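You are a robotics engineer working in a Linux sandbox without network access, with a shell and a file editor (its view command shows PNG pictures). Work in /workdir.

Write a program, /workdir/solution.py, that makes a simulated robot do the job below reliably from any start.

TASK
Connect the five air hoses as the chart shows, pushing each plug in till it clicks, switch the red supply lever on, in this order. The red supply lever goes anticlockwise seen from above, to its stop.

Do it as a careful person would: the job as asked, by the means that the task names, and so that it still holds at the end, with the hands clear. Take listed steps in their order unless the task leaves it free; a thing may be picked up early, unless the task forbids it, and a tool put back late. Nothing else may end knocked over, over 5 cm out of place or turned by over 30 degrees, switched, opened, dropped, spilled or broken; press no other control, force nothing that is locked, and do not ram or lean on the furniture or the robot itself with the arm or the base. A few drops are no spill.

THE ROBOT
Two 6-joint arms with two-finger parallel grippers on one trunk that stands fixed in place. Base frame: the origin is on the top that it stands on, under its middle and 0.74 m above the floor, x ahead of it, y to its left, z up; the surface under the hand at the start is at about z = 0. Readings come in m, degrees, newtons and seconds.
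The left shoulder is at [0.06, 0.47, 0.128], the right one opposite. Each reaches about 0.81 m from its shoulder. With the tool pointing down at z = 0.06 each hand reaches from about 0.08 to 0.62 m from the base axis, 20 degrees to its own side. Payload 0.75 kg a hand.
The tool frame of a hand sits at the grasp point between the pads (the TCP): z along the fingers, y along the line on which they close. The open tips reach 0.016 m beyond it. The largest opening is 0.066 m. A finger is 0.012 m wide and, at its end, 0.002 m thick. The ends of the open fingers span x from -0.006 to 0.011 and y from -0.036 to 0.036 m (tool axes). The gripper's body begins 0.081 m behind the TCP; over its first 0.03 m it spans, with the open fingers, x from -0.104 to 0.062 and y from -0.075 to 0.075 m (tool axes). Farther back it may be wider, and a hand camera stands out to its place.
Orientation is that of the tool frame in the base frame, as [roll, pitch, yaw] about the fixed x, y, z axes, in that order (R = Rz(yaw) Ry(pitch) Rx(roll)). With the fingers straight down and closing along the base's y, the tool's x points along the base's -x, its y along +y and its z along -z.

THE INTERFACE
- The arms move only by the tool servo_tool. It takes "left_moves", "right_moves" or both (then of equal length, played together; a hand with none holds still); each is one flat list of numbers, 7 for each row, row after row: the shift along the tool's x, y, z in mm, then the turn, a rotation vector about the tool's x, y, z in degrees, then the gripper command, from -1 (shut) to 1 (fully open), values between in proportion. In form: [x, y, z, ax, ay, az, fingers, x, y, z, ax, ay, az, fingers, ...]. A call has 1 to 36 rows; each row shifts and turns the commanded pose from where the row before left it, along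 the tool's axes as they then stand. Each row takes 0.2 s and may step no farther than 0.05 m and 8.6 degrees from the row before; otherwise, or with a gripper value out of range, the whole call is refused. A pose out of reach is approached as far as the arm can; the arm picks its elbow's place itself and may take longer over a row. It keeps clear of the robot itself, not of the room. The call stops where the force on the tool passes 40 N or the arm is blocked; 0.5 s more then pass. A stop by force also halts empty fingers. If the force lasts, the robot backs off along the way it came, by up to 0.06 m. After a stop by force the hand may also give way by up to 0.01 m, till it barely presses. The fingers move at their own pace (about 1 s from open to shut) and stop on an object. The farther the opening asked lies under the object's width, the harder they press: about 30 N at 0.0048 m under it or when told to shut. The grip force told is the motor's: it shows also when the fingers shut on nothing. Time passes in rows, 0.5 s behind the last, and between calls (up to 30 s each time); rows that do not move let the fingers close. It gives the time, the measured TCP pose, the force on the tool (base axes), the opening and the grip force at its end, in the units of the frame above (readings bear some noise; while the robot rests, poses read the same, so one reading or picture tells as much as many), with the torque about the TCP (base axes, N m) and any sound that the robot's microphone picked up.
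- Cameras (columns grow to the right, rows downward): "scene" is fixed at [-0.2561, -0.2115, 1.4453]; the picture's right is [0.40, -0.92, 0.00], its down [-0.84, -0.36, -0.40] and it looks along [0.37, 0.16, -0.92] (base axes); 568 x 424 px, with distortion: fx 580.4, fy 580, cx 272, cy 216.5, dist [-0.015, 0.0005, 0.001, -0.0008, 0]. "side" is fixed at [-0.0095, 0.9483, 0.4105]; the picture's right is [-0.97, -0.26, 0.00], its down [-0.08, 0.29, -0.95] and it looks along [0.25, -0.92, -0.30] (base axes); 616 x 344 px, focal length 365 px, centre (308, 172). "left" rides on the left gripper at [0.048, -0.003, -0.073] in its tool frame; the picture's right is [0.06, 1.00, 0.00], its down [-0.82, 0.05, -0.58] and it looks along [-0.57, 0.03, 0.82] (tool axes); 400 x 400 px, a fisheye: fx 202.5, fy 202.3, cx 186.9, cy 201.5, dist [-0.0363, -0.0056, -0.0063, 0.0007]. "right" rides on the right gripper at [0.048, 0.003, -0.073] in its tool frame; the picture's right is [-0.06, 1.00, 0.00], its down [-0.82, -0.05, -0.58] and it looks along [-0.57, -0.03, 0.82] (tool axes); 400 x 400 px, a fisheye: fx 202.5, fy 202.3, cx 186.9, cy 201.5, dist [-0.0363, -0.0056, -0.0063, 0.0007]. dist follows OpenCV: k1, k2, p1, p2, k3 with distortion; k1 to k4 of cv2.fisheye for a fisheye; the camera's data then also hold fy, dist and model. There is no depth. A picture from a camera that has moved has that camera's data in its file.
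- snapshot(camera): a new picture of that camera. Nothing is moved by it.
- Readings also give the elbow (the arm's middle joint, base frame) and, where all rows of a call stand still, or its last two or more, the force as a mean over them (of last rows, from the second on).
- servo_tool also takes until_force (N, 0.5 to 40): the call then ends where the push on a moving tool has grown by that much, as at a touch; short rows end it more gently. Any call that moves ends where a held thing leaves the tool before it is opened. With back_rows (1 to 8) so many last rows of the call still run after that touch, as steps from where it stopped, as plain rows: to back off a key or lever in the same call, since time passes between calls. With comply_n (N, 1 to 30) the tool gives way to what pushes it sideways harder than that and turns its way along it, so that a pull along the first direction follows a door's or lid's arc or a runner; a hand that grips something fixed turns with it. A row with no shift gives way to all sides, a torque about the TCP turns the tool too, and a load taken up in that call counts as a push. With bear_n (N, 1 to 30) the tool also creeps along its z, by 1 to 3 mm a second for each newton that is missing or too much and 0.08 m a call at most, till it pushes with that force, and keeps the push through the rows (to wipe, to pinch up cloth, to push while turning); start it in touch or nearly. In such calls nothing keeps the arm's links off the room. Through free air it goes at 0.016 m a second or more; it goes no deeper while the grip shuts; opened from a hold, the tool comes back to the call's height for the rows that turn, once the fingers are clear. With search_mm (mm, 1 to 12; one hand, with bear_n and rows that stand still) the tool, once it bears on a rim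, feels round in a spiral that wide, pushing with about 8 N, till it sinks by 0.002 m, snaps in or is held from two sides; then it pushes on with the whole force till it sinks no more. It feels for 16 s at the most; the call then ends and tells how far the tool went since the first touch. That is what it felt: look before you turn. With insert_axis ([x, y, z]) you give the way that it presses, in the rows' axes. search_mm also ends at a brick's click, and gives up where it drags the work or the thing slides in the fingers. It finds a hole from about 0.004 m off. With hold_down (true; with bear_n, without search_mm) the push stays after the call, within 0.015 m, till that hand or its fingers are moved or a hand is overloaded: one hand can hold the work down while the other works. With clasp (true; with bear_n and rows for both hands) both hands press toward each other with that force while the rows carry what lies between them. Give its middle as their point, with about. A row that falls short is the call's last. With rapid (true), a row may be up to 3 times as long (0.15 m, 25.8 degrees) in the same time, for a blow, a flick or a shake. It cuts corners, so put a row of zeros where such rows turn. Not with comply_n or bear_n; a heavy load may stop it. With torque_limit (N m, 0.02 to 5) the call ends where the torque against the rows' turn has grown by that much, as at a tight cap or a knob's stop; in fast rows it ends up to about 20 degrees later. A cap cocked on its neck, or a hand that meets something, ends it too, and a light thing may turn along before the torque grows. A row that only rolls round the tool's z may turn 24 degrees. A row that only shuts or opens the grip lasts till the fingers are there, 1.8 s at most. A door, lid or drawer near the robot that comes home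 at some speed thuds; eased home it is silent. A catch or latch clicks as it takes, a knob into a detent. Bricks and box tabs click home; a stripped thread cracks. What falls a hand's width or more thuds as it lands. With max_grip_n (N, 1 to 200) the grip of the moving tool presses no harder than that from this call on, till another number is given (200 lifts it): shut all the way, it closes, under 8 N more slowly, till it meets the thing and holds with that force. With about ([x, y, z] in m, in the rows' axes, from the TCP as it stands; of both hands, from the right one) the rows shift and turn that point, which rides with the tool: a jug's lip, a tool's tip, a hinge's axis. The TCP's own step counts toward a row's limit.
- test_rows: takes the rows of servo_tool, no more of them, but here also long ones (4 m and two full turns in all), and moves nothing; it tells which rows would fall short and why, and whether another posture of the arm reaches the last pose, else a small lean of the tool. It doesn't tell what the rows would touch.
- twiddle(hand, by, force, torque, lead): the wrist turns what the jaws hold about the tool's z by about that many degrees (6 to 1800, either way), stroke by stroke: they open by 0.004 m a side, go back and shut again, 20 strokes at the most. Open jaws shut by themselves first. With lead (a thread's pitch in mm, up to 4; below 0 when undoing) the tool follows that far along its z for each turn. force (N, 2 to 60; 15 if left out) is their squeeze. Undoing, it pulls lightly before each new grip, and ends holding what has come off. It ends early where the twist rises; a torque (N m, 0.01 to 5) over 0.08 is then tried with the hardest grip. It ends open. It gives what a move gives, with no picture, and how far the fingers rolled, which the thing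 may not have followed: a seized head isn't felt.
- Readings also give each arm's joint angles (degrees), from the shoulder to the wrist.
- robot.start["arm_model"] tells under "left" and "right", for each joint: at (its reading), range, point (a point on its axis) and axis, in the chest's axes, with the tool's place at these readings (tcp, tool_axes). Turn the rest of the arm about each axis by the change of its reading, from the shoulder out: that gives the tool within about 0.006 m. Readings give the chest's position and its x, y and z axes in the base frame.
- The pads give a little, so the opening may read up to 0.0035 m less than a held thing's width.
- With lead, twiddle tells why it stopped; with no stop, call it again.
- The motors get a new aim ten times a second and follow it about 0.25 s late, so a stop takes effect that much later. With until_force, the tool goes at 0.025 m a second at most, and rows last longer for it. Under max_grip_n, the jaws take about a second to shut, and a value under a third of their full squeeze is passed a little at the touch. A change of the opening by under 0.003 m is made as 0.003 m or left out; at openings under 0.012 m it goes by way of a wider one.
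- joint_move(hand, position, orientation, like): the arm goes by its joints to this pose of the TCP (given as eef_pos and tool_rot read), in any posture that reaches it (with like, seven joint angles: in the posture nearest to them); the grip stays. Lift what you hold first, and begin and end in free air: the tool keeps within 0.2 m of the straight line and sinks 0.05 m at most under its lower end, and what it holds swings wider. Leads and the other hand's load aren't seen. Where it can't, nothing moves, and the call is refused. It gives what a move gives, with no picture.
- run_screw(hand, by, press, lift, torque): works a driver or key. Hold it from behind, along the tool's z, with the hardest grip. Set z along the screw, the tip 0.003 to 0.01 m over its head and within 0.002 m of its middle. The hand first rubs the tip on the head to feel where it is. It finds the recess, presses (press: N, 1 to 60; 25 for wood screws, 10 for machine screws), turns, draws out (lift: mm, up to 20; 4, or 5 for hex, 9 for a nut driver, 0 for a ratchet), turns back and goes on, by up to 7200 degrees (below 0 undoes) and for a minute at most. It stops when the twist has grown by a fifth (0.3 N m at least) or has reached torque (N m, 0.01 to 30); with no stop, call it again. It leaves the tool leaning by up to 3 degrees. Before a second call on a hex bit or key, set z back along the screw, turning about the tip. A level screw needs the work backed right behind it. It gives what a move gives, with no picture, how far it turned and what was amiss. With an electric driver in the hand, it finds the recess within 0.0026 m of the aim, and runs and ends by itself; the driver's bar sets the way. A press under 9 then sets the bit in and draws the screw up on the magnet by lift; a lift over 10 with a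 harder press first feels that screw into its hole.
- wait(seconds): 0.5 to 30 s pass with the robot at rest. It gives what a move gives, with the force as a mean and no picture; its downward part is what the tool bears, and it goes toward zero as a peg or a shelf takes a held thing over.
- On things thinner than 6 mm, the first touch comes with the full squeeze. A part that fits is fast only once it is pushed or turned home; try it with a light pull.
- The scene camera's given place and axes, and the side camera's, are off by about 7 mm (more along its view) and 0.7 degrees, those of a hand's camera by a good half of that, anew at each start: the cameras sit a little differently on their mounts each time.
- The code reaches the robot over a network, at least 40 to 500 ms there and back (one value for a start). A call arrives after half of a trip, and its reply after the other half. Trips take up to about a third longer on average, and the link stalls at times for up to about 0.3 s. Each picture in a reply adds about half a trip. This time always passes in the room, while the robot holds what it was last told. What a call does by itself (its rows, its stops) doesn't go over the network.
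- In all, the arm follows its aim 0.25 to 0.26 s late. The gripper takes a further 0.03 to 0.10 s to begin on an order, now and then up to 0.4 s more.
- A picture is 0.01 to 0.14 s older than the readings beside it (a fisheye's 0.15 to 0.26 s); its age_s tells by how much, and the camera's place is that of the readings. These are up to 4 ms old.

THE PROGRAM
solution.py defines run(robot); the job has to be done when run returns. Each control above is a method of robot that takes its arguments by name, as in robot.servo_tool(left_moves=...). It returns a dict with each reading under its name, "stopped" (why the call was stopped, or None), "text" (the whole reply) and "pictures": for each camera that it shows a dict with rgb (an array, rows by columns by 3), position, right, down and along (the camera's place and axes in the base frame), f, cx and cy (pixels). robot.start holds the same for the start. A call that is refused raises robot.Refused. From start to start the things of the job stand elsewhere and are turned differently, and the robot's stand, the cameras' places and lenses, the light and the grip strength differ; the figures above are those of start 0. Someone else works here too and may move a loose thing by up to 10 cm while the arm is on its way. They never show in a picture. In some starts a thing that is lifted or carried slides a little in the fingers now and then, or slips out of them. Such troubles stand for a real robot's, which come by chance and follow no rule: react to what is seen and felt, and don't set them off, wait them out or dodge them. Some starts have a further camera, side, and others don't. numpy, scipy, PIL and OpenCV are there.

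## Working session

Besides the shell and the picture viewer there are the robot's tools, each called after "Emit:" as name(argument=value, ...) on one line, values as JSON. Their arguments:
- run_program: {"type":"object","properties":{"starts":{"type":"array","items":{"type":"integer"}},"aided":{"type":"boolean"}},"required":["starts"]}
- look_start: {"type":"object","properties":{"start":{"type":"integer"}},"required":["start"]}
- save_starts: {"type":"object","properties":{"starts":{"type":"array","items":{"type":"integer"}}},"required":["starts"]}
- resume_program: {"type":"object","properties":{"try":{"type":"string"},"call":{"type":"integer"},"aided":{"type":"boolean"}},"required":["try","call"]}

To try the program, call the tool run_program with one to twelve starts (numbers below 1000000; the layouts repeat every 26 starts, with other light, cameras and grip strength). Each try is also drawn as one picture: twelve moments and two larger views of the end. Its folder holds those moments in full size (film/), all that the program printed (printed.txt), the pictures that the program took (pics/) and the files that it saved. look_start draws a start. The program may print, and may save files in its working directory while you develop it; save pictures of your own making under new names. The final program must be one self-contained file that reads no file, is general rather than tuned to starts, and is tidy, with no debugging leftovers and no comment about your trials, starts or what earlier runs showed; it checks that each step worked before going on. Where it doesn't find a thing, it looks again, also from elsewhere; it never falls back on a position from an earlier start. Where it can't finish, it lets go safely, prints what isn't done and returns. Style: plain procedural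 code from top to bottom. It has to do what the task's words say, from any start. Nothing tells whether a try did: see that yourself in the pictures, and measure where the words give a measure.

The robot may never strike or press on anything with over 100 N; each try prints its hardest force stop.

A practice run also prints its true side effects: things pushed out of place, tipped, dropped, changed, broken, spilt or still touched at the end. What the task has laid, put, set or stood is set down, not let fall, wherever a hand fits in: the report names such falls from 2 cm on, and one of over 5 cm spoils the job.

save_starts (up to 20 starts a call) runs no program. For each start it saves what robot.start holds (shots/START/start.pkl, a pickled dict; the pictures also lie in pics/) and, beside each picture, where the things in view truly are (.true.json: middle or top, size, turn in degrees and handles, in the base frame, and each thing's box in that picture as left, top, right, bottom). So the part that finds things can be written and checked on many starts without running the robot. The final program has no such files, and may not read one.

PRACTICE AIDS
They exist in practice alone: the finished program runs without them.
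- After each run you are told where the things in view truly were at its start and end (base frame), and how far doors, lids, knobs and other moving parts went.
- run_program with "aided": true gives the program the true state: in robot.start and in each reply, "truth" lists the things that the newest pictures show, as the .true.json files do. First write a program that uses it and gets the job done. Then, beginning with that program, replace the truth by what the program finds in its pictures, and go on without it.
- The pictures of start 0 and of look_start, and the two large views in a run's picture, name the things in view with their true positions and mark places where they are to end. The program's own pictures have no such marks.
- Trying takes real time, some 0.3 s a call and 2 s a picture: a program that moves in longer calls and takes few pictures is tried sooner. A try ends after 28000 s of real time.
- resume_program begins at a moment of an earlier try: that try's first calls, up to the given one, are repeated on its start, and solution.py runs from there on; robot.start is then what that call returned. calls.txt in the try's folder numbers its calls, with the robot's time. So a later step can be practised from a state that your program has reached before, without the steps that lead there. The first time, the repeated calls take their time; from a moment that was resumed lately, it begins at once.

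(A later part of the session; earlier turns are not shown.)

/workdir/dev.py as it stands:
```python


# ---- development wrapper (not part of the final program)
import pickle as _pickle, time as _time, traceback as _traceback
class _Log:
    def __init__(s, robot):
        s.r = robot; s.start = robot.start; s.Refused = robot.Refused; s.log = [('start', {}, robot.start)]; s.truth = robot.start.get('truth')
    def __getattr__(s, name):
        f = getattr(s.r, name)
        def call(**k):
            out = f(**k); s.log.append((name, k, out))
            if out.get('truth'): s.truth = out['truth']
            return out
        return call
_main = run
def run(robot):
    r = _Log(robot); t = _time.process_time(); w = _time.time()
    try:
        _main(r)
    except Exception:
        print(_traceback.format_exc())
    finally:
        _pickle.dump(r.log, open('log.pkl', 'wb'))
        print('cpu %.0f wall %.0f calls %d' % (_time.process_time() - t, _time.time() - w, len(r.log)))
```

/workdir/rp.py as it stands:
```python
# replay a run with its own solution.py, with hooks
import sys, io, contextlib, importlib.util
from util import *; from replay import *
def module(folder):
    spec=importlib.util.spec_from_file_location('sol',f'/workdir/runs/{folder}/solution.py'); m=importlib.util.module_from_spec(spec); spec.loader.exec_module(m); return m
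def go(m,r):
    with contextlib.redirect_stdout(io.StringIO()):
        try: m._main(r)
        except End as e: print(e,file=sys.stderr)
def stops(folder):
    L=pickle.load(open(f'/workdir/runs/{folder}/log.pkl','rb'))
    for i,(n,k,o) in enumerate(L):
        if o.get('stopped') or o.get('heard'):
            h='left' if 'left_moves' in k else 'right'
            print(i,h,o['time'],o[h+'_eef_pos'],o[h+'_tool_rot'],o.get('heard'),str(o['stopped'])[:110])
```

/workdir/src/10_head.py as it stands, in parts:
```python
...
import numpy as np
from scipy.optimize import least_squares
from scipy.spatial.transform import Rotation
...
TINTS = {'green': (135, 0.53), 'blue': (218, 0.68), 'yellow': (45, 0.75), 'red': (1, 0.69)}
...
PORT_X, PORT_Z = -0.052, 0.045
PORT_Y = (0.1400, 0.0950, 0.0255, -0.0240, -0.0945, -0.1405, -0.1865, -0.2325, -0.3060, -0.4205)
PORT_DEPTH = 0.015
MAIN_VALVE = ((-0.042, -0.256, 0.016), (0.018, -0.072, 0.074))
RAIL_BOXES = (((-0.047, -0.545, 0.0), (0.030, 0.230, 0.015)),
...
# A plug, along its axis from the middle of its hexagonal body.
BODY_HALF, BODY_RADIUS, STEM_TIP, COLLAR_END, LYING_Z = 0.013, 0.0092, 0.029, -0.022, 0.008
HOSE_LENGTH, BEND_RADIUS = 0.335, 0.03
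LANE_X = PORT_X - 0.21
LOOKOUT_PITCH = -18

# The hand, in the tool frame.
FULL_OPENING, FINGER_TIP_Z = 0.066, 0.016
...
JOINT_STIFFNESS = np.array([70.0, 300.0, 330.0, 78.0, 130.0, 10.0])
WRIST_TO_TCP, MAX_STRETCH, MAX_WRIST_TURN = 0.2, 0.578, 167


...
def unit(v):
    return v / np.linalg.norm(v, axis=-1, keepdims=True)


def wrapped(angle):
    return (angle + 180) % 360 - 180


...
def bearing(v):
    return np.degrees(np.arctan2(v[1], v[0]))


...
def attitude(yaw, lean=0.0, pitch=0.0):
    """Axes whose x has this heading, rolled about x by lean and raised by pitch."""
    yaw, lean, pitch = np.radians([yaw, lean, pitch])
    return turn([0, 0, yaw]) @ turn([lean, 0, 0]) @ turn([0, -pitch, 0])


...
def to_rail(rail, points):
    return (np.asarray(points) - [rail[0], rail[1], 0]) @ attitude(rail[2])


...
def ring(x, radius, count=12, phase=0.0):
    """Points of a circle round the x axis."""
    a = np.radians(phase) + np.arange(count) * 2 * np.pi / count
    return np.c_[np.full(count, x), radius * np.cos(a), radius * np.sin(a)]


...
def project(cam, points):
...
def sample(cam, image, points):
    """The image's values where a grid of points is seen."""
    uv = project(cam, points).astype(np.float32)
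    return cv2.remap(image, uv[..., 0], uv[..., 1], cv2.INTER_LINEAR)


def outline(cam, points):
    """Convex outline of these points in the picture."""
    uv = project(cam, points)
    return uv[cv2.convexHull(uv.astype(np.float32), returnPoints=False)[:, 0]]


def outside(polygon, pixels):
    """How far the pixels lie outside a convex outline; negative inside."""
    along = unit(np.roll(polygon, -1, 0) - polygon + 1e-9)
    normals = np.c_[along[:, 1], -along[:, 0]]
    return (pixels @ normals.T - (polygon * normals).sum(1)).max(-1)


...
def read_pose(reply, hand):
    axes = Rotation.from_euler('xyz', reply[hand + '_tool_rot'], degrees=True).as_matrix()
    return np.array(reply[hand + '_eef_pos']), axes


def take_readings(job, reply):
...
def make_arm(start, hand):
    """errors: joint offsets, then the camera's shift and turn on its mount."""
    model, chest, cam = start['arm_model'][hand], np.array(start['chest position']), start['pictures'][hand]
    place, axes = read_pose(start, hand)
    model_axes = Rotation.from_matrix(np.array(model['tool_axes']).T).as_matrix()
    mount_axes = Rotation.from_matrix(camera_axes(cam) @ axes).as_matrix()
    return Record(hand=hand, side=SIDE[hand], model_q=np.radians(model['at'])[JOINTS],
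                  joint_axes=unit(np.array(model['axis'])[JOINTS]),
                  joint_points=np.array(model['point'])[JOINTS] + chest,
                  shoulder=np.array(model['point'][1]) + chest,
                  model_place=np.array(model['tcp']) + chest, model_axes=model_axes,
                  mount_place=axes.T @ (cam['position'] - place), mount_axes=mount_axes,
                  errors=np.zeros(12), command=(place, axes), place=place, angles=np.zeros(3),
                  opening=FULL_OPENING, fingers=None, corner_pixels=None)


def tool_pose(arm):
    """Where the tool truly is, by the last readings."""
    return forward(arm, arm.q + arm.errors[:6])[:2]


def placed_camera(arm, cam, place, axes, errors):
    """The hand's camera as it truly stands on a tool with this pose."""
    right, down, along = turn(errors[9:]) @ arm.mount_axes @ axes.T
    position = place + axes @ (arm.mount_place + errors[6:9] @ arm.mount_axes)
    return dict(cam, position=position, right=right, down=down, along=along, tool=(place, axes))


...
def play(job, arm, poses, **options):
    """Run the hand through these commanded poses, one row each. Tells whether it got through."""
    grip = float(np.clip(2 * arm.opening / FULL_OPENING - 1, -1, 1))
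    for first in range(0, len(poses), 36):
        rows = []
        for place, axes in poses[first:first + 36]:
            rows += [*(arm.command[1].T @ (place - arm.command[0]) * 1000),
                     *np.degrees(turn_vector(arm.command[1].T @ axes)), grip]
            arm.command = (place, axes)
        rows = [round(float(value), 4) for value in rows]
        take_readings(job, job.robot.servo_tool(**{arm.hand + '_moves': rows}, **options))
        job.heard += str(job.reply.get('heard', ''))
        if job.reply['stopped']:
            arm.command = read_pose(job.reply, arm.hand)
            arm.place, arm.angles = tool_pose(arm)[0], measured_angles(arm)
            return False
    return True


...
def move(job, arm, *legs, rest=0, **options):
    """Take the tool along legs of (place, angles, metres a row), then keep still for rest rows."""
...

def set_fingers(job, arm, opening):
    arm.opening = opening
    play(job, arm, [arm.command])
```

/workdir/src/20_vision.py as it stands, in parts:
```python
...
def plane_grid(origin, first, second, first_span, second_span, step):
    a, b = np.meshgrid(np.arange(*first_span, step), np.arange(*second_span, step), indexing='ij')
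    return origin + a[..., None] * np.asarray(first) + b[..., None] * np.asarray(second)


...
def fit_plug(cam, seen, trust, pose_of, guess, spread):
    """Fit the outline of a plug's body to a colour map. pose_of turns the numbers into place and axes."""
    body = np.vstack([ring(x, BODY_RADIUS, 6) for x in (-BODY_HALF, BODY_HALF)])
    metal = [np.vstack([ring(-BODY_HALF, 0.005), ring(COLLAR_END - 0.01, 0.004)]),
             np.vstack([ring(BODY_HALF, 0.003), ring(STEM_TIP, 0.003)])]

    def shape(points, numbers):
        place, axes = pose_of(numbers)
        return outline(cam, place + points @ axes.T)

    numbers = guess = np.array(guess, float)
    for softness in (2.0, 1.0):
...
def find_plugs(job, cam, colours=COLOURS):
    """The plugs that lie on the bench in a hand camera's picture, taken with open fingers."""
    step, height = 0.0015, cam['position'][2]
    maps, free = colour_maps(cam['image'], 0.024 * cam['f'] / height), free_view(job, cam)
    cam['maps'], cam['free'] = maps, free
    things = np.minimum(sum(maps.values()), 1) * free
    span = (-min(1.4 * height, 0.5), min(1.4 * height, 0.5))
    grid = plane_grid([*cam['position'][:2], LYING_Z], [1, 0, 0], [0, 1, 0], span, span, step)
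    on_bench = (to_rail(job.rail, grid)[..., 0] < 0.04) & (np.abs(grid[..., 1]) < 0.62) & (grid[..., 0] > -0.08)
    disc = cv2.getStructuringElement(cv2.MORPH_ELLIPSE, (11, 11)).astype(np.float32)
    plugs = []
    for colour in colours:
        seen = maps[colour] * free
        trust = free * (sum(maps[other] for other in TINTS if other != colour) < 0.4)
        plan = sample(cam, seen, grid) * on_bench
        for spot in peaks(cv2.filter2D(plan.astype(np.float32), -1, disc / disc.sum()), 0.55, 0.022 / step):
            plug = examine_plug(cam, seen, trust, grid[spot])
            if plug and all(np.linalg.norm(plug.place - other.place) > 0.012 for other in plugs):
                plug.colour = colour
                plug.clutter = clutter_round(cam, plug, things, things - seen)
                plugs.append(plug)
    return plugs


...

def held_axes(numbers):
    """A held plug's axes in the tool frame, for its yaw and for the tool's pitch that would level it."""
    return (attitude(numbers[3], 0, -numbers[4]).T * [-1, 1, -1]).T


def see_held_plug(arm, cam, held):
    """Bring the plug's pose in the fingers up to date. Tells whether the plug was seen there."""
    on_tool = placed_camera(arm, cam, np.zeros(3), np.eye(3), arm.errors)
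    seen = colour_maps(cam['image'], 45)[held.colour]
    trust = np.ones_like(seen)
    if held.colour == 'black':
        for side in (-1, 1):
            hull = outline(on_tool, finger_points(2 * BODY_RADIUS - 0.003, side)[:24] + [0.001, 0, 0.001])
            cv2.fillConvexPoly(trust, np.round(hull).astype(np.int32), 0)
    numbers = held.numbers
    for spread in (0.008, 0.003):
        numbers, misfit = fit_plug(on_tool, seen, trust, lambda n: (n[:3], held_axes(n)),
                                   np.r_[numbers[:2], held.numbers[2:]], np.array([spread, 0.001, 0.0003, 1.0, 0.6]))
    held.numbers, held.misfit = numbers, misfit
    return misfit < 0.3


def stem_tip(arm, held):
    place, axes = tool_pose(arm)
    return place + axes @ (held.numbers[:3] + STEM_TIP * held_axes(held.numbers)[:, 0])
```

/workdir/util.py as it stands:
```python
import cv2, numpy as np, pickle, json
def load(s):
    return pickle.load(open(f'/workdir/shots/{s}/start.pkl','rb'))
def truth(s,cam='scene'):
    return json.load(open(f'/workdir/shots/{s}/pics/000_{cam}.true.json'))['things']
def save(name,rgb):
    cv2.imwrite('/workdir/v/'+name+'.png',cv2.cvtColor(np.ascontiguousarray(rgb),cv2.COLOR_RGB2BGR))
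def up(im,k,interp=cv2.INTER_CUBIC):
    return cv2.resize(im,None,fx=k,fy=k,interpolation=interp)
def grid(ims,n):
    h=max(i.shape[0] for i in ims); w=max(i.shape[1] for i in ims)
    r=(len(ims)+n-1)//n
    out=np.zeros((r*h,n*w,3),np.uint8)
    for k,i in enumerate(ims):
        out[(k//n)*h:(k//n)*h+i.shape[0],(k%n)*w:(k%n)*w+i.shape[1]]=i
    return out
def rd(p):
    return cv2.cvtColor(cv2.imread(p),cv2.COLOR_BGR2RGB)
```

```bash
cd /workdir && cat > t15.py <<'EOF'
from rp import *
from scipy.spatial.transform import Rotation as R
np.set_printoptions(precision=1,suppress=True,linewidth=200)
f=sys.argv[1]; a,b=map(int,sys.argv[2:4])
L=pickle.load(open(f'/workdir/runs/{f}/log.pkl','rb'))
cmd={h:[np.array(L[0][2][h+'_eef_pos']),R.from_euler('xyz',L[0][2][h+'_tool_rot'],degrees=True)] for h in('left','right')}
for i,(n,k,o) in enumerate(L):
    for h in cmd:
        if n=='joint_move' and k['hand']==h: cmd[h]=[np.array(k['position']),R.from_euler('xyz',k['orientation'],degrees=True)]
        if h+'_moves' in k or (n=='joint_move' and k['hand']==h):
            rows=np.reshape(k.get(h+'_moves',[]),(-1,7))
            for r in rows: cmd[h]=[cmd[h][0]+cmd[h][1].apply(r[:3]/1000),cmd[h][1]*R.from_rotvec(r[3:6],degrees=True)]
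            if a<=i<=b: print(i,h[0],len(rows),'pos',np.array(o[h+'_eef_pos'])*1000,'cmd-read',(cmd[h][0]-o[h+'_eef_pos'])*1000,(cmd[h][1]*R.from_euler('xyz',o[h+'_tool_rot'],degrees=True).inv()).as_rotvec(degrees=True),'F',np.array(o[h+'_ft_force']),'w%.1f'%(o[h+'_gripper_width']*1000),o.get('heard') or '',str(o['stopped'] or '')[:40])
EOF
python3 t15.py 010_start5 55 82; grep -n "bear_n" -l *.py src/*.py; ls runs | head -30
```

```text
55 l 6 pos [306.  262.3  61.6] cmd-read [ 2.6 -0.3  0.4] [ 0.1 -0.2 -0.1] F [-5.2  4.  -0.2] w17.0  
56 l 7 pos [308.3 263.1  58.9] cmd-read [ 2.8 -1.3  0.1] [-0.2 -0.5 -0.1] F [-4.1  3.2  0.2] w17.0  
58 l 6 pos [325.  261.7  59.3] cmd-read [2.  1.  0.2] [ 0.  -0.1  0.1] F [-5.2  3.5 -0.1] w17.0  
59 l 7 pos [322.9 263.4  59.1] cmd-read [ 3.7  0.5 -0.3] [ 0.  -0.1  0.1] F [-5.8  3.7 -1. ] w17.0  
60 l 6 pos [334.1 261.5  57.1] cmd-read [8.1 2.4 1.7] [-0.  -0.7  0.3] F [-10.6   5.5  -2.1] w17.0  
61 l 3 pos [334.1 261.4  57.1] cmd-read [6.7 4.2 2.8] [-0.1 -1.1  0.5] F [-3.8 -1.3  1. ] w17.0  
62 l 3 pos [334.1 261.4  57. ] cmd-read [10.1  5.8  4. ] [-0.3 -1.5  0.8] F [-6.9 -1.  -1.3] w17.0  
63 l 3 pos [334.2 261.4  57. ] cmd-read [13.5  7.5  5.1] [-0.3 -1.9  0.9] F [-8.5 -1.2  1.3] w17.0  
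64 l 3 pos [334.2 261.3  57. ] cmd-read [17.   9.3  6.2] [-0.3 -2.3  1. ] F [-12.6  -0.2   0.4] w17.0  
65 l 3 pos [334.3 261.5  57. ] cmd-read [20.4 10.7  7.3] [-0.5 -2.7  1.6] F [-18.3   2.5  -0.2] w17.0  
66 l 3 pos [334.3 261.5  57. ] cmd-read [23.9 12.4  8.4] [-0.5 -3.1  2. ] F [-18.7  -0.5  -1.6] w17.0  
67 l 3 pos [334.4 261.5  57. ] cmd-read [27.2 14.1  9.6] [-0.6 -3.5  2.2] F [-20.5  -1.4   2.7] w17.0  
68 l 3 pos [334.4 261.5  56.9] cmd-read [30.8 15.7 10.8] [-0.6 -3.9  2.6] F [-25.5   1.9  -2.7] w17.0  
69 l 3 pos [334.8 261.4  56.7] cmd-read [33.8 17.5 12.1] [-0.6 -4.3  2.5] F [-27.3   2.4   1. ] w17.0  
70 l 3 pos [335.6 261.7  56.8] cmd-read [36.9 18.9 13.1] [-0.8 -4.6  3.1] F [-32.4   4.   -1.8] w17.0  
71 l 7 pos [348.4 277.7  63.3] cmd-read [15.   4.6  5.4] [-0.3 -2.   0.4] F [-19.5   6.7   0.8] w16.8  
72 l 7 pos [348.1 272.6  59. ] cmd-read [9.  2.1 2. ] [-0.1 -1.   0.3] F [-13.3   8.1   1.4] w16.8  
73 l 7 pos [337.3 265.2  50.3] cmd-read [13.2  1.9  5.5] [-0.4 -1.5  0.3] F [-15.6   5.9  -2.6] w16.3  
74 l 7 pos [340.4 262.9  59.1] cmd-read [ 2.6  1.  -0.5] [0.2 0.  0.1] F [-5.2  4.4 -1. ] w16.3  
75 l 7 pos [333.4 262.1  53.6] cmd-read [ 2.8  0.8 -1. ] [0.2 0.1 0.2] F [-4.5  4.9 -1.5] w16.3  
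76 l 7 pos [326.1 262.3  51.1] cmd-read [2.8 0.4 0.4] [ 0.  -0.3  0. ] F [-4.8  4.8 -0.1] w16.3  
77 l 5 pos [336.7 262.9  52.4] cmd-read [3.4 0.4 0. ] [ 0.  -0.3  0. ] F [-5.4  4.8 -0.5] w16.3  
78 l 3 pos [337.5 263.1  52.8] cmd-read [4.8 2.  1. ] [-0.1 -0.5  0.3] F [-2.9  0.2 -0.4] w16.3  
79 l 3 pos [337.6 263.4  53. ] cmd-read [8.6 3.5 2.2] [-0.3 -0.9  0.8] F [-7.3  3.  -2.5] w16.2  
80 l 3 pos [342.1 265.   54.6] cmd-read [7.3 3.7 2. ] [-0.2 -0.8  0.6] F [-6.4  1.   0.6] w16.3  
81 l 3 pos [348.9 266.9  57.7] cmd-read [7.9 3.9 0.7] [ 0.1 -0.7  0.4] F [-10.4   3.7   2.8] w16.3  
82 l 3 pos [350.2 267.1  57. ] cmd-read [16.2  6.1  3.4] [-0.3 -1.6  1.1] F [-19.6   4.8   2.9] w14.7  
003_start1
004_start1
005_start1
006_start1
007_start1
008_start0
008_start16
008_start3
008_start6
009_start0
009_start12
009_start3
009_start5
010_start0
010_start5
```

```bash
cd /workdir && cp -r src src_old
python3 - <<'EOF'
import re
p='/workdir/src/10_head.py'; t=open(p).read()
t=t.replace("""BODY_HALF, BODY_RADIUS, STEM_TIP, COLLAR_END, LYING_Z = 0.013, 0.0092, 0.029, -0.022, 0.008
HOSE_LENGTH, BEND_RADIUS = 0.335, 0.03
LANE_X = PORT_X - 0.21
LOOKOUT_PITCH = -18
""","""BODY_HALF, BODY_RADIUS, LYING_Z = 0.0125, 0.009, 0.008
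STEM_TIP, STEM_RADIUS, COLLAR_END, COLLAR_RADIUS = 0.0281, 0.0029, -0.0205, 0.0043
HOSE_LENGTH, BEND_RADIUS = 0.31, 0.03

# The room, and the heights at which the hands move.
WALL_Y, LANE_X, LOOP_X = -0.572, PORT_X - 0.20, PORT_X - 0.15
TIP_GAP, CARRY_Z, HOVER_Z, CRUISE_Z = 0.002, 0.058, 0.075, 0.15
LOOKOUT_PITCH = -18
UP = np.array([0.0, 0.0, 1.0])
""")
t=t.replace("PORT_DEPTH = 0.015\n","PORT_DEPTH = 0.0156\n")
t=t.replace("WRIST_TO_TCP, MAX_STRETCH, MAX_WRIST_TURN = 0.2, 0.578, 167\n","UPPER_ARM, FOREARM, ELBOW_OFFSET, WRIST_TO_TCP = 0.306, 0.3, 11.2, 0.2\nMAX_STRETCH, MAX_WRIST_TURN = 0.578, 167\n")
t=t.replace("opening=FULL_OPENING, fingers=None, corner_pixels=None)","opening=FULL_OPENING, fingers=None, corner_pixels=None, adrift=False)")
t=t.replace("""        if job.reply['stopped']:
            arm.command = read_pose(job.reply, arm.hand)
""","""        if job.reply['stopped']:
            print('   STOPPED', arm.hand, job.reply['time'], job.reply['stopped'][:100])  #dev
            arm.command, arm.adrift = read_pose(job.reply, arm.hand), True
""")
t=t.replace('''def set_fingers(job, arm, opening):
    arm.opening = opening
    play(job, arm, [arm.command])
''','''def set_fingers(job, arm, opening):
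    arm.opening = opening
    play(job, arm, [arm.command])


def regain_command(job, arm):
    """Rows are relative, and a stop leaves their origin unknown: in free air, set it anew."""
    place, axes = arm.command
    try:
        take_readings(job, job.robot.joint_move(
            hand=arm.hand, position=place.tolist(), like=list(job.reply[arm.hand + '_joint angles']),
            orientation=Rotation.from_matrix(axes).as_euler('xyz', degrees=True).tolist()))
        arm.adrift = bool(job.reply['stopped'])
    except job.robot.Refused as refusal:
        print('The', arm.hand, 'arm could not be set anew:', refusal)
''')
open(p,'w').write(t)

p='/workdir/src/20_vision.py'; t=open(p).read()
t=t[:t.index('def held_axes')]
t=t.replace("body = np.vstack([ring(x, BODY_RADIUS, 6) for x in (-BODY_HALF, BODY_HALF)])\n    metal","body = 1.03 * np.vstack([ring(x, BODY_RADIUS, 6) for x in (-BODY_HALF, BODY_HALF)])\n    metal")
t=t.replace("    cam['maps'], cam['free'] = maps, free\n    things = np.minimum(sum(maps.values()), 1) * free\n","    things = cam['things'] = np.minimum(sum(maps.values()), 1) * free\n")
t+='''def held_axes(numbers):
    """A held plug's axes in the tool frame. Its numbers: place, yaw, the tool's pitch that levels it, roll."""
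    return (attitude(numbers[3], 0, -numbers[4]).T * [-1, 1, -1]).T @ attitude(0, numbers[5])


def plug_edges(cam, place, axes):
    """Points on the edges of a plug that the camera sees, their normals in the picture, and which edge has which."""
    eye = (cam['position'] - place) @ axes
    rear, front = ring(-BODY_HALF, BODY_RADIUS, 6), ring(BODY_HALF, BODY_RADIUS, 6)
    facing = ring(0, 1, 6, 30) @ eye > 0.866 * BODY_RADIUS
    lines = [(rear[i], front[i]) for i in range(6) if facing[i] or facing[i - 1]]
    lines += [(front[i], front[(i + 1) % 6]) for i in range(6) if facing[i]]
    lines += [(rear[i], rear[(i + 1) % 6]) for i in range(6) if facing[i] or eye[0] < -BODY_HALF]
    on_body = len(lines)

    def rim(x, radius, angle):
        return ring(x, radius, 1, bearing(eye[1:]) + angle)[0]

    lines += [(rim(-BODY_HALF, 0.0045, a), rim(COLLAR_END, 0.004, a)) for a in (-95, 95)]
    lines += [(rim(-BODY_HALF, 0.0045, a), rim(-BODY_HALF, 0.0045, a + 45)) for a in (-45, 0)]
    lines += [(rim(COLLAR_END, 0.0027, -40), rim(COLLAR_END, 0.0027, 40))]
    on_collar = len(lines)
    lines += [(rim(BODY_HALF, STEM_RADIUS, a), rim(STEM_TIP - 0.001, STEM_RADIUS, a)) for a in (-90, 90)]
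    lines += [(rim(STEM_TIP, 0.0026, -35), rim(STEM_TIP, 0.0026, 35))]
    counts = [int(np.linalg.norm(b - a) / 0.0015) + 2 for a, b in lines]
    points = np.vstack([a + (b - a) * np.linspace(0.12, 0.88, count)[:, None] for (a, b), count in zip(lines, counts)])
    ways, edge = np.repeat([unit(b - a) for a, b in lines], counts, 0), np.repeat(range(len(lines)), counts)
    pixels = project(cam, place + points @ axes.T)
    collar = np.vstack([ring(-BODY_HALF, COLLAR_RADIUS), ring(COLLAR_END, COLLAR_RADIUS), ring(-0.03, 0.002)])
    clear_of_collar, clear_of_body = (outside(outline(cam, place + solid @ axes.T), pixels) > 1.5
                                      for solid in (collar, np.vstack([rear, front])))
    shown = np.where(edge < on_body, clear_of_collar, (edge < on_collar) | clear_of_body)
    along = unit(project(cam, place + (points + 0.001 * ways) @ axes.T) - pixels)
    return points[shown], along[shown, ::-1] * [1, -1], (edge[shown] == np.unique(edge[shown])[:, None]) * 1.0


def edge_score(image, pixels, normals, members, reach):
    """How well edges of the picture run through these pixels, for each set of them."""
    first, second = (cv2.remap(image, (pixels + side * reach * normals).astype(np.float32), None, cv2.INTER_LINEAR)
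                     for side in (-1, 1))
    counts = members.sum(1)
    contrast = np.linalg.norm(members @ (first - second), axis=-1) / counts
    return np.sqrt(contrast + 0.02) @ np.sqrt(counts) / np.sqrt(counts).sum()


def see_held_plug(arm, cam, held):
    """Bring the plug's pose in the fingers up to date. Tells whether it is there, stem first."""
    on_tool = placed_camera(arm, cam, np.zeros(3), np.eye(3), arm.errors)
    image = cv2.GaussianBlur(np.sqrt(cam['image']), (0, 0), 0.8)
    sight = unit(held.numbers[:3] - on_tool['position'])
    basis = np.eye(6)
    basis[0, :3], basis[2, :3] = np.cross([0, 1, 0], sight), sight
    shifts = np.stack(np.meshgrid(np.arange(-12, 12.1, 0.8), [-1, -0.5, 0, 0.5, 1], [-4, 0, 4]), -1).reshape(-1, 3)
    shifts = shifts @ basis[:3, :3] / 1000
    starts = []
    for roll in (0, -12, 12) if arm.width > 0.0157 else (30, -18, 18):
        for change in range(-32, 33, 8):
            trial = np.r_[held.numbers[0], 0, held.numbers[2], 0, held.numbers[4] + change, roll]
            points, normals, members = plug_edges(on_tool, trial[:3], held_axes(trial))
            pixels = project(on_tool, trial[:3] + points @ held_axes(trial).T + shifts[:, None])
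            scores = edge_score(image, pixels, normals, members, 1.5)
            trial[:3] += shifts[scores.argmax()]
            starts.append((scores.max() - abs(change) / 4000, trial))
    basis *= np.array([0.0005, 0.0003, 0.0015, 1.0, 3.0, 5.0])[:, None]
    fits = []
    for _, start in sorted(starts, key=lambda pair: -pair[0])[:3]:
        points, normals, members = plug_edges(on_tool, start[:3], held_axes(start))

        def misfit(steps):
            trial = start + steps @ basis
            pixels = project(on_tool, trial[:3] + points @ held_axes(trial).T)
            return 1e-4 * (trial[4] - held.numbers[4]) ** 2 / 9 / np.hypot(1, (trial[4] - held.numbers[4]) / 6) \\
                - edge_score(image, pixels[None], normals, members, 1.0)[0]

        result = minimize(misfit, np.zeros(6), method='Nelder-Mead', options=dict(
            initial_simplex=np.vstack([np.zeros(6), np.eye(6)]), xatol=0.05, fatol=1e-4, maxfev=400))
        fits.append((-result.fun, start + result.x @ basis))
    score, numbers = max(fits, key=lambda pair: pair[0])
    place, axes = numbers[:3], held_axes(np.r_[numbers[:5], 0])
    body = plane_grid(np.zeros(3), [1, 0, 0], [0, 1, 0], (-0.002, 0.008), (-0.004, 0.0045), 0.002)
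    hose = plane_grid(np.zeros(3), [0, 1, 0], [1, 0, 0], (-0.002, 0.0025), (-0.0275, -0.024), 0.001)
    on_body, on_hose = (has_colour(sample(on_tool, cam['image'], place + grid @ axes.T), held.colour).mean()
                        for grid in (body, hose))
    held.note = 'score %.2f body %.2f hose %.2f' % (score, on_body, on_hose)  #dev
    if score < 0.33 or on_body < 0.3 or on_hose < 0.2:
        return False
    held.numbers = numbers
    return True


def has_colour(pixels, colour):
    hue, saturation, value = cv2.split(cv2.cvtColor(pixels, cv2.COLOR_RGB2HSV))
    if colour == 'black':
        return (value < 0.5) & (saturation * value < 0.1)
    return (np.abs(wrapped(hue - TINTS[colour][0])) < 24) & (saturation > 0.2)


def tip_in_tool(held):
    return held.numbers[:3] + STEM_TIP * held_axes(held.numbers)[:, 0]


def stem_tip(held):
    place, axes = tool_pose(held.arm)
    return place + axes @ tip_in_tool(held)
'''
open(p,'w').write(t)
p='/workdir/src/10_head.py'; t=open(p).read()
t=t.replace("from scipy.optimize import least_squares","from scipy.optimize import least_squares, minimize")
open(p,'w').write(t)
EOF
cat > build.py <<'EOF'
import sys,glob
mode=sys.argv[1]
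t=''.join(open(f).read() for f in sorted(glob.glob('/workdir/src/*.py')))
open('/workdir/core.py','w').write(t+'\n\n'+open('/workdir/devhelp.py').read())
for extra in sys.argv[2:]: t+='\n\n'+open(extra).read()
if mode=='dev': t+='\n\n'+open('/workdir/devhelp.py').read()+open('/workdir/dev.py').read()
else: t=''.join(l for l in t.splitlines(True) if not l.rstrip().endswith('#dev'))
open('/workdir/solution.py','w').write(t)
compile(t,'solution.py','exec')
EOF
cat > devhelp.py <<'EOF'
def check_truth(job,held):
    T=job.robot.truth
    if not T: return ''
    lever=[t for t in T if 'lever' in t['name']]
    if lever: job.pivot=np.array(lever[0]['pivot'])
    place,axes=tool_pose(held.arm); d=axes@held_axes(held.numbers)[:,0]; est=place+axes@held.numbers[:3]+0.0083*d
    c=[t for t in T if t['name']==held.colour+' hose plug']
    if not c or not hasattr(job,'pivot'): return ''
    t=min(c,key=lambda t:np.linalg.norm(t['centre']-est))
    return 'TRUTH err %s pitch err %.1f'%(((to_rail(job.rail,est)-(t['centre']-job.pivot*[1,1,0]))*1000).round(1),np.degrees(np.arcsin(d[2]))-(t['tilt']-90))
def mm(v): return (np.asarray(v)*1000).round(1)
EOF
python3 build.py dev && cat > t16.py <<'EOF'
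from util import *; from core import *
import time
np.set_printoptions(precision=1,suppress=True,linewidth=200)
H=pickle.load(open('held.pkl','rb'))
for k,h in enumerate(H):
    arm=h['arm']
    if k%2==0: held=Record(arm=arm,colour=h['colour'],numbers=np.r_[h['before'],0])
    t=time.process_time(); ok=see_held_plug(arm,h['cam'],held); t=time.process_time()-t; n=held.numbers
    place,axes=tool_pose(arm); d=axes@held_axes(n)[:,0]; est=place+axes@n[:3]+0.0083*d
    T=min((t for t in h['truth'] if t['name']==h['colour']+' hose plug'),key=lambda t:np.linalg.norm(t['centre']-est))
    dp=np.degrees(np.arcsin(d[2]))-(T['tilt']-90)
    print(h['colour'][:5].ljust(5),ok,held.note,n[:3]*1000,n[3:],'zerr %.1f dp %.1f tipz %.1f'%((est-T['centre'])[2]*1000,dp,(est-T['centre'])[2]*1000+20*np.radians(dp)),'%.2fs'%t)
EOF
python3 t16.py
```

```text
green True score 0.44 body 1.00 hose 0.80 [ 4.4  0.3 10.1] [-0.6  7.4  0.4] zerr -0.5 dp 2.1 tipz 0.2 0.21s
green True score 0.44 body 1.00 hose 0.80 [ 4.7  0.1 11.6] [ -0.5 -13.    4.4] zerr 0.8 dp 7.0 tipz 3.3 0.20s
green True score 0.45 body 1.00 hose 0.80 [ 2.3  0.2 10.1] [1.4 8.7 1.5] zerr 0.4 dp 0.5 tipz 0.5 0.20s
green True score 0.43 body 1.00 hose 0.80 [ 2.   0.3 10.8] [-0.   7.9  2.4] zerr -0.4 dp 1.4 tipz 0.1 0.20s
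blue  True score 0.44 body 1.00 hose 0.80 [ 4.8 -0.3  8.6] [-0.1 11.1  2.2] zerr 0.1 dp -2.0 tipz -0.6 0.20s
blue  True score 0.40 body 1.00 hose 0.80 [ 3.4 -0.6  8.3] [-0.7  9.3 34.4] zerr -1.1 dp 0.9 tipz -0.8 0.19s
blue  True score 0.44 body 1.00 hose 1.00 [ 1.2  0.4 13.4] [  0.8  -4.2 -10.5] zerr -0.4 dp 2.0 tipz 0.3 0.20s
blue  True score 0.43 body 1.00 hose 1.00 [ 0.1  0.3 16.6] [-0.3 -8.7 29.8] zerr -1.3 dp 2.1 tipz -0.6 0.19s
yello True score 0.44 body 1.00 hose 1.00 [ 1.1  0.3 11.2] [0.9 9.6 9.9] zerr 0.7 dp -0.5 tipz 0.5 0.21s
yello True score 0.44 body 1.00 hose 0.80 [ 1.3  0.4 11.2] [ 1.1 10.6 11.4] zerr 0.0 dp -0.9 tipz -0.3 0.20s
black True score 0.45 body 1.00 hose 0.80 [ 2.8 -0.4 10.5] [ 2.3  7.1 -3.6] zerr 0.3 dp 3.0 tipz 1.4 0.21s
black True score 0.45 body 1.00 hose 0.80 [ 2.8 -0.5 10.7] [ 0.7  7.7 -2.3] zerr -0.7 dp 2.0 tipz 0.0 0.19s
green True score 0.45 body 1.00 hose 0.80 [ 2.4 -0.2  9.4] [ 0.3  9.8 -2.2] zerr -0.4 dp -0.9 tipz -0.7 0.18s
green True score 0.41 body 1.00 hose 0.80 [ 1.6 -0.1 11. ] [-0.3  7.3 -1.2] zerr -0.5 dp 1.6 tipz 0.1 0.18s
green True score 0.40 body 1.00 hose 0.80 [ 4.3 -0.1 10.3] [-0.4  7.4 -3.5] zerr -0.4 dp 2.8 tipz 0.6 0.20s
green True score 0.42 body 1.00 hose 0.80 [ 4.5 -0.1 10. ] [-0.7  7.9 -4.1] zerr -0.7 dp 3.1 tipz 0.4 0.19s
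blue  True score 0.45 body 1.00 hose 0.80 [ 3.7  0.1 10.5] [ 0.9  8.1 -0.1] zerr -1.0 dp 1.8 tipz -0.4 0.19s
blue  True score 0.43 body 1.00 hose 1.00 [ 3.7  0.  10.8] [ 0.8  8.6 -0.6] zerr -1.4 dp 1.5 tipz -0.9 0.17s
yello True score 0.45 body 1.00 hose 1.00 [ 3.2 -0.1  9.1] [ 0.4 10.1 -0.6] zerr -0.7 dp -1.0 tipz -1.1 0.18s
yello True score 0.43 body 1.00 hose 1.00 [ 3.4 -0.1  8.8] [ 0.5 11.5  0.2] zerr 0.7 dp -1.7 tipz 0.2 0.18s
yello True score 0.44 body 1.00 hose 1.00 [ 6.  -0.1  8.1] [-0.2 12.3 -1. ] zerr 0.7 dp -2.3 tipz -0.1 0.19s
yello True score 0.46 body 1.00 hose 1.00 [ 6.1 -0.   7.7] [-1.2 11.6 -0.3] zerr 0.9 dp -0.9 tipz 0.6 0.19s
red   True score 0.46 body 1.00 hose 0.90 [ 4.6 -0.1  9.5] [-0.2 10.1 -0.1] zerr -0.2 dp -0.3 tipz -0.3 0.19s
red   True score 0.46 body 1.00 hose 0.80 [ 4.7 -0.2  9.9] [ 0.7  8.7 -0.3] zerr 0.3 dp 1.6 tipz 0.9 0.18s
black True score 0.48 body 1.00 hose 0.80 [ 4.9  0.2 10.4] [-0.3  8.3  0.4] zerr -0.3 dp 1.7 tipz 0.3 0.20s
black True score 0.49 body 1.00 hose 0.80 [ 4.9  0.1 10.4] [-0.3  8.4 -0.1] zerr -0.4 dp 1.3 tipz 0.1 0.19s
```

```bash
cd /workdir && python3 -c "
from util import *
for s in (0,3,12):
  for t in truth(s):
    if 'plug' not in t['name'] and 'hose' not in t['name']: print(s,{k:v for k,v in t.items() if k in('name','centre','top','size','yaw','tilt','pivot')})
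L=pickle.load(open('runs/010_start5/log.pkl','rb'))
P=[o['pictures'][k['camera']]['rgb'] for n,k,o in L if n=='snapshot']
sc=P[0]
a=up(sc[0:200,0:300],2)
save('a',grid([a,up(P[1],1.5),up(P[5],1.5),up(P[10],1.5)],2))
"; ls runs/005_start1/pics runs/004_start1/pics runs/003_start1/pics | head -60
```

```text
0 {'name': 'red supply lever', 'centre': [0.419, 0.155, 0.09], 'pivot': [0.419, 0.169, 0.09]}
3 {'name': 'red supply lever', 'centre': [0.369, 0.105, 0.09], 'pivot': [0.369, 0.119, 0.09]}
12 {'name': 'red supply lever', 'centre': [0.319, 0.155, 0.09], 'pivot': [0.319, 0.169, 0.09]}
runs/003_start1/pics:
000_left.json
000_left.png
000_right.json
000_right.png
000_scene.json
000_scene.png
000_side.json
000_side.png
024_left.json
024_left.png

runs/004_start1/pics:
000_left.json
000_left.png
000_right.json
000_right.png
000_scene.json
000_scene.png
000_side.json
000_side.png
002_left.json
002_left.png
004_left.json
004_left.png
007_left.json
007_left.png
009_left.json
009_left.png
011_left.json
011_left.png
014_left.json
014_left.png
016_left.json
016_left.png
021_right.json
021_right.png
023_right.json
023_right.png
026_right.json
026_right.png
028_right.json
028_right.png
030_right.json
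030_right.png
033_right.json
033_right.png
035_scene.json
035_scene.png

runs/005_start1/pics:
000_left.json
000_left.png
000_right.json
000_right.png
000_scene.json
000_scene.png
000_side.json
000_side.png
006_left.json
```

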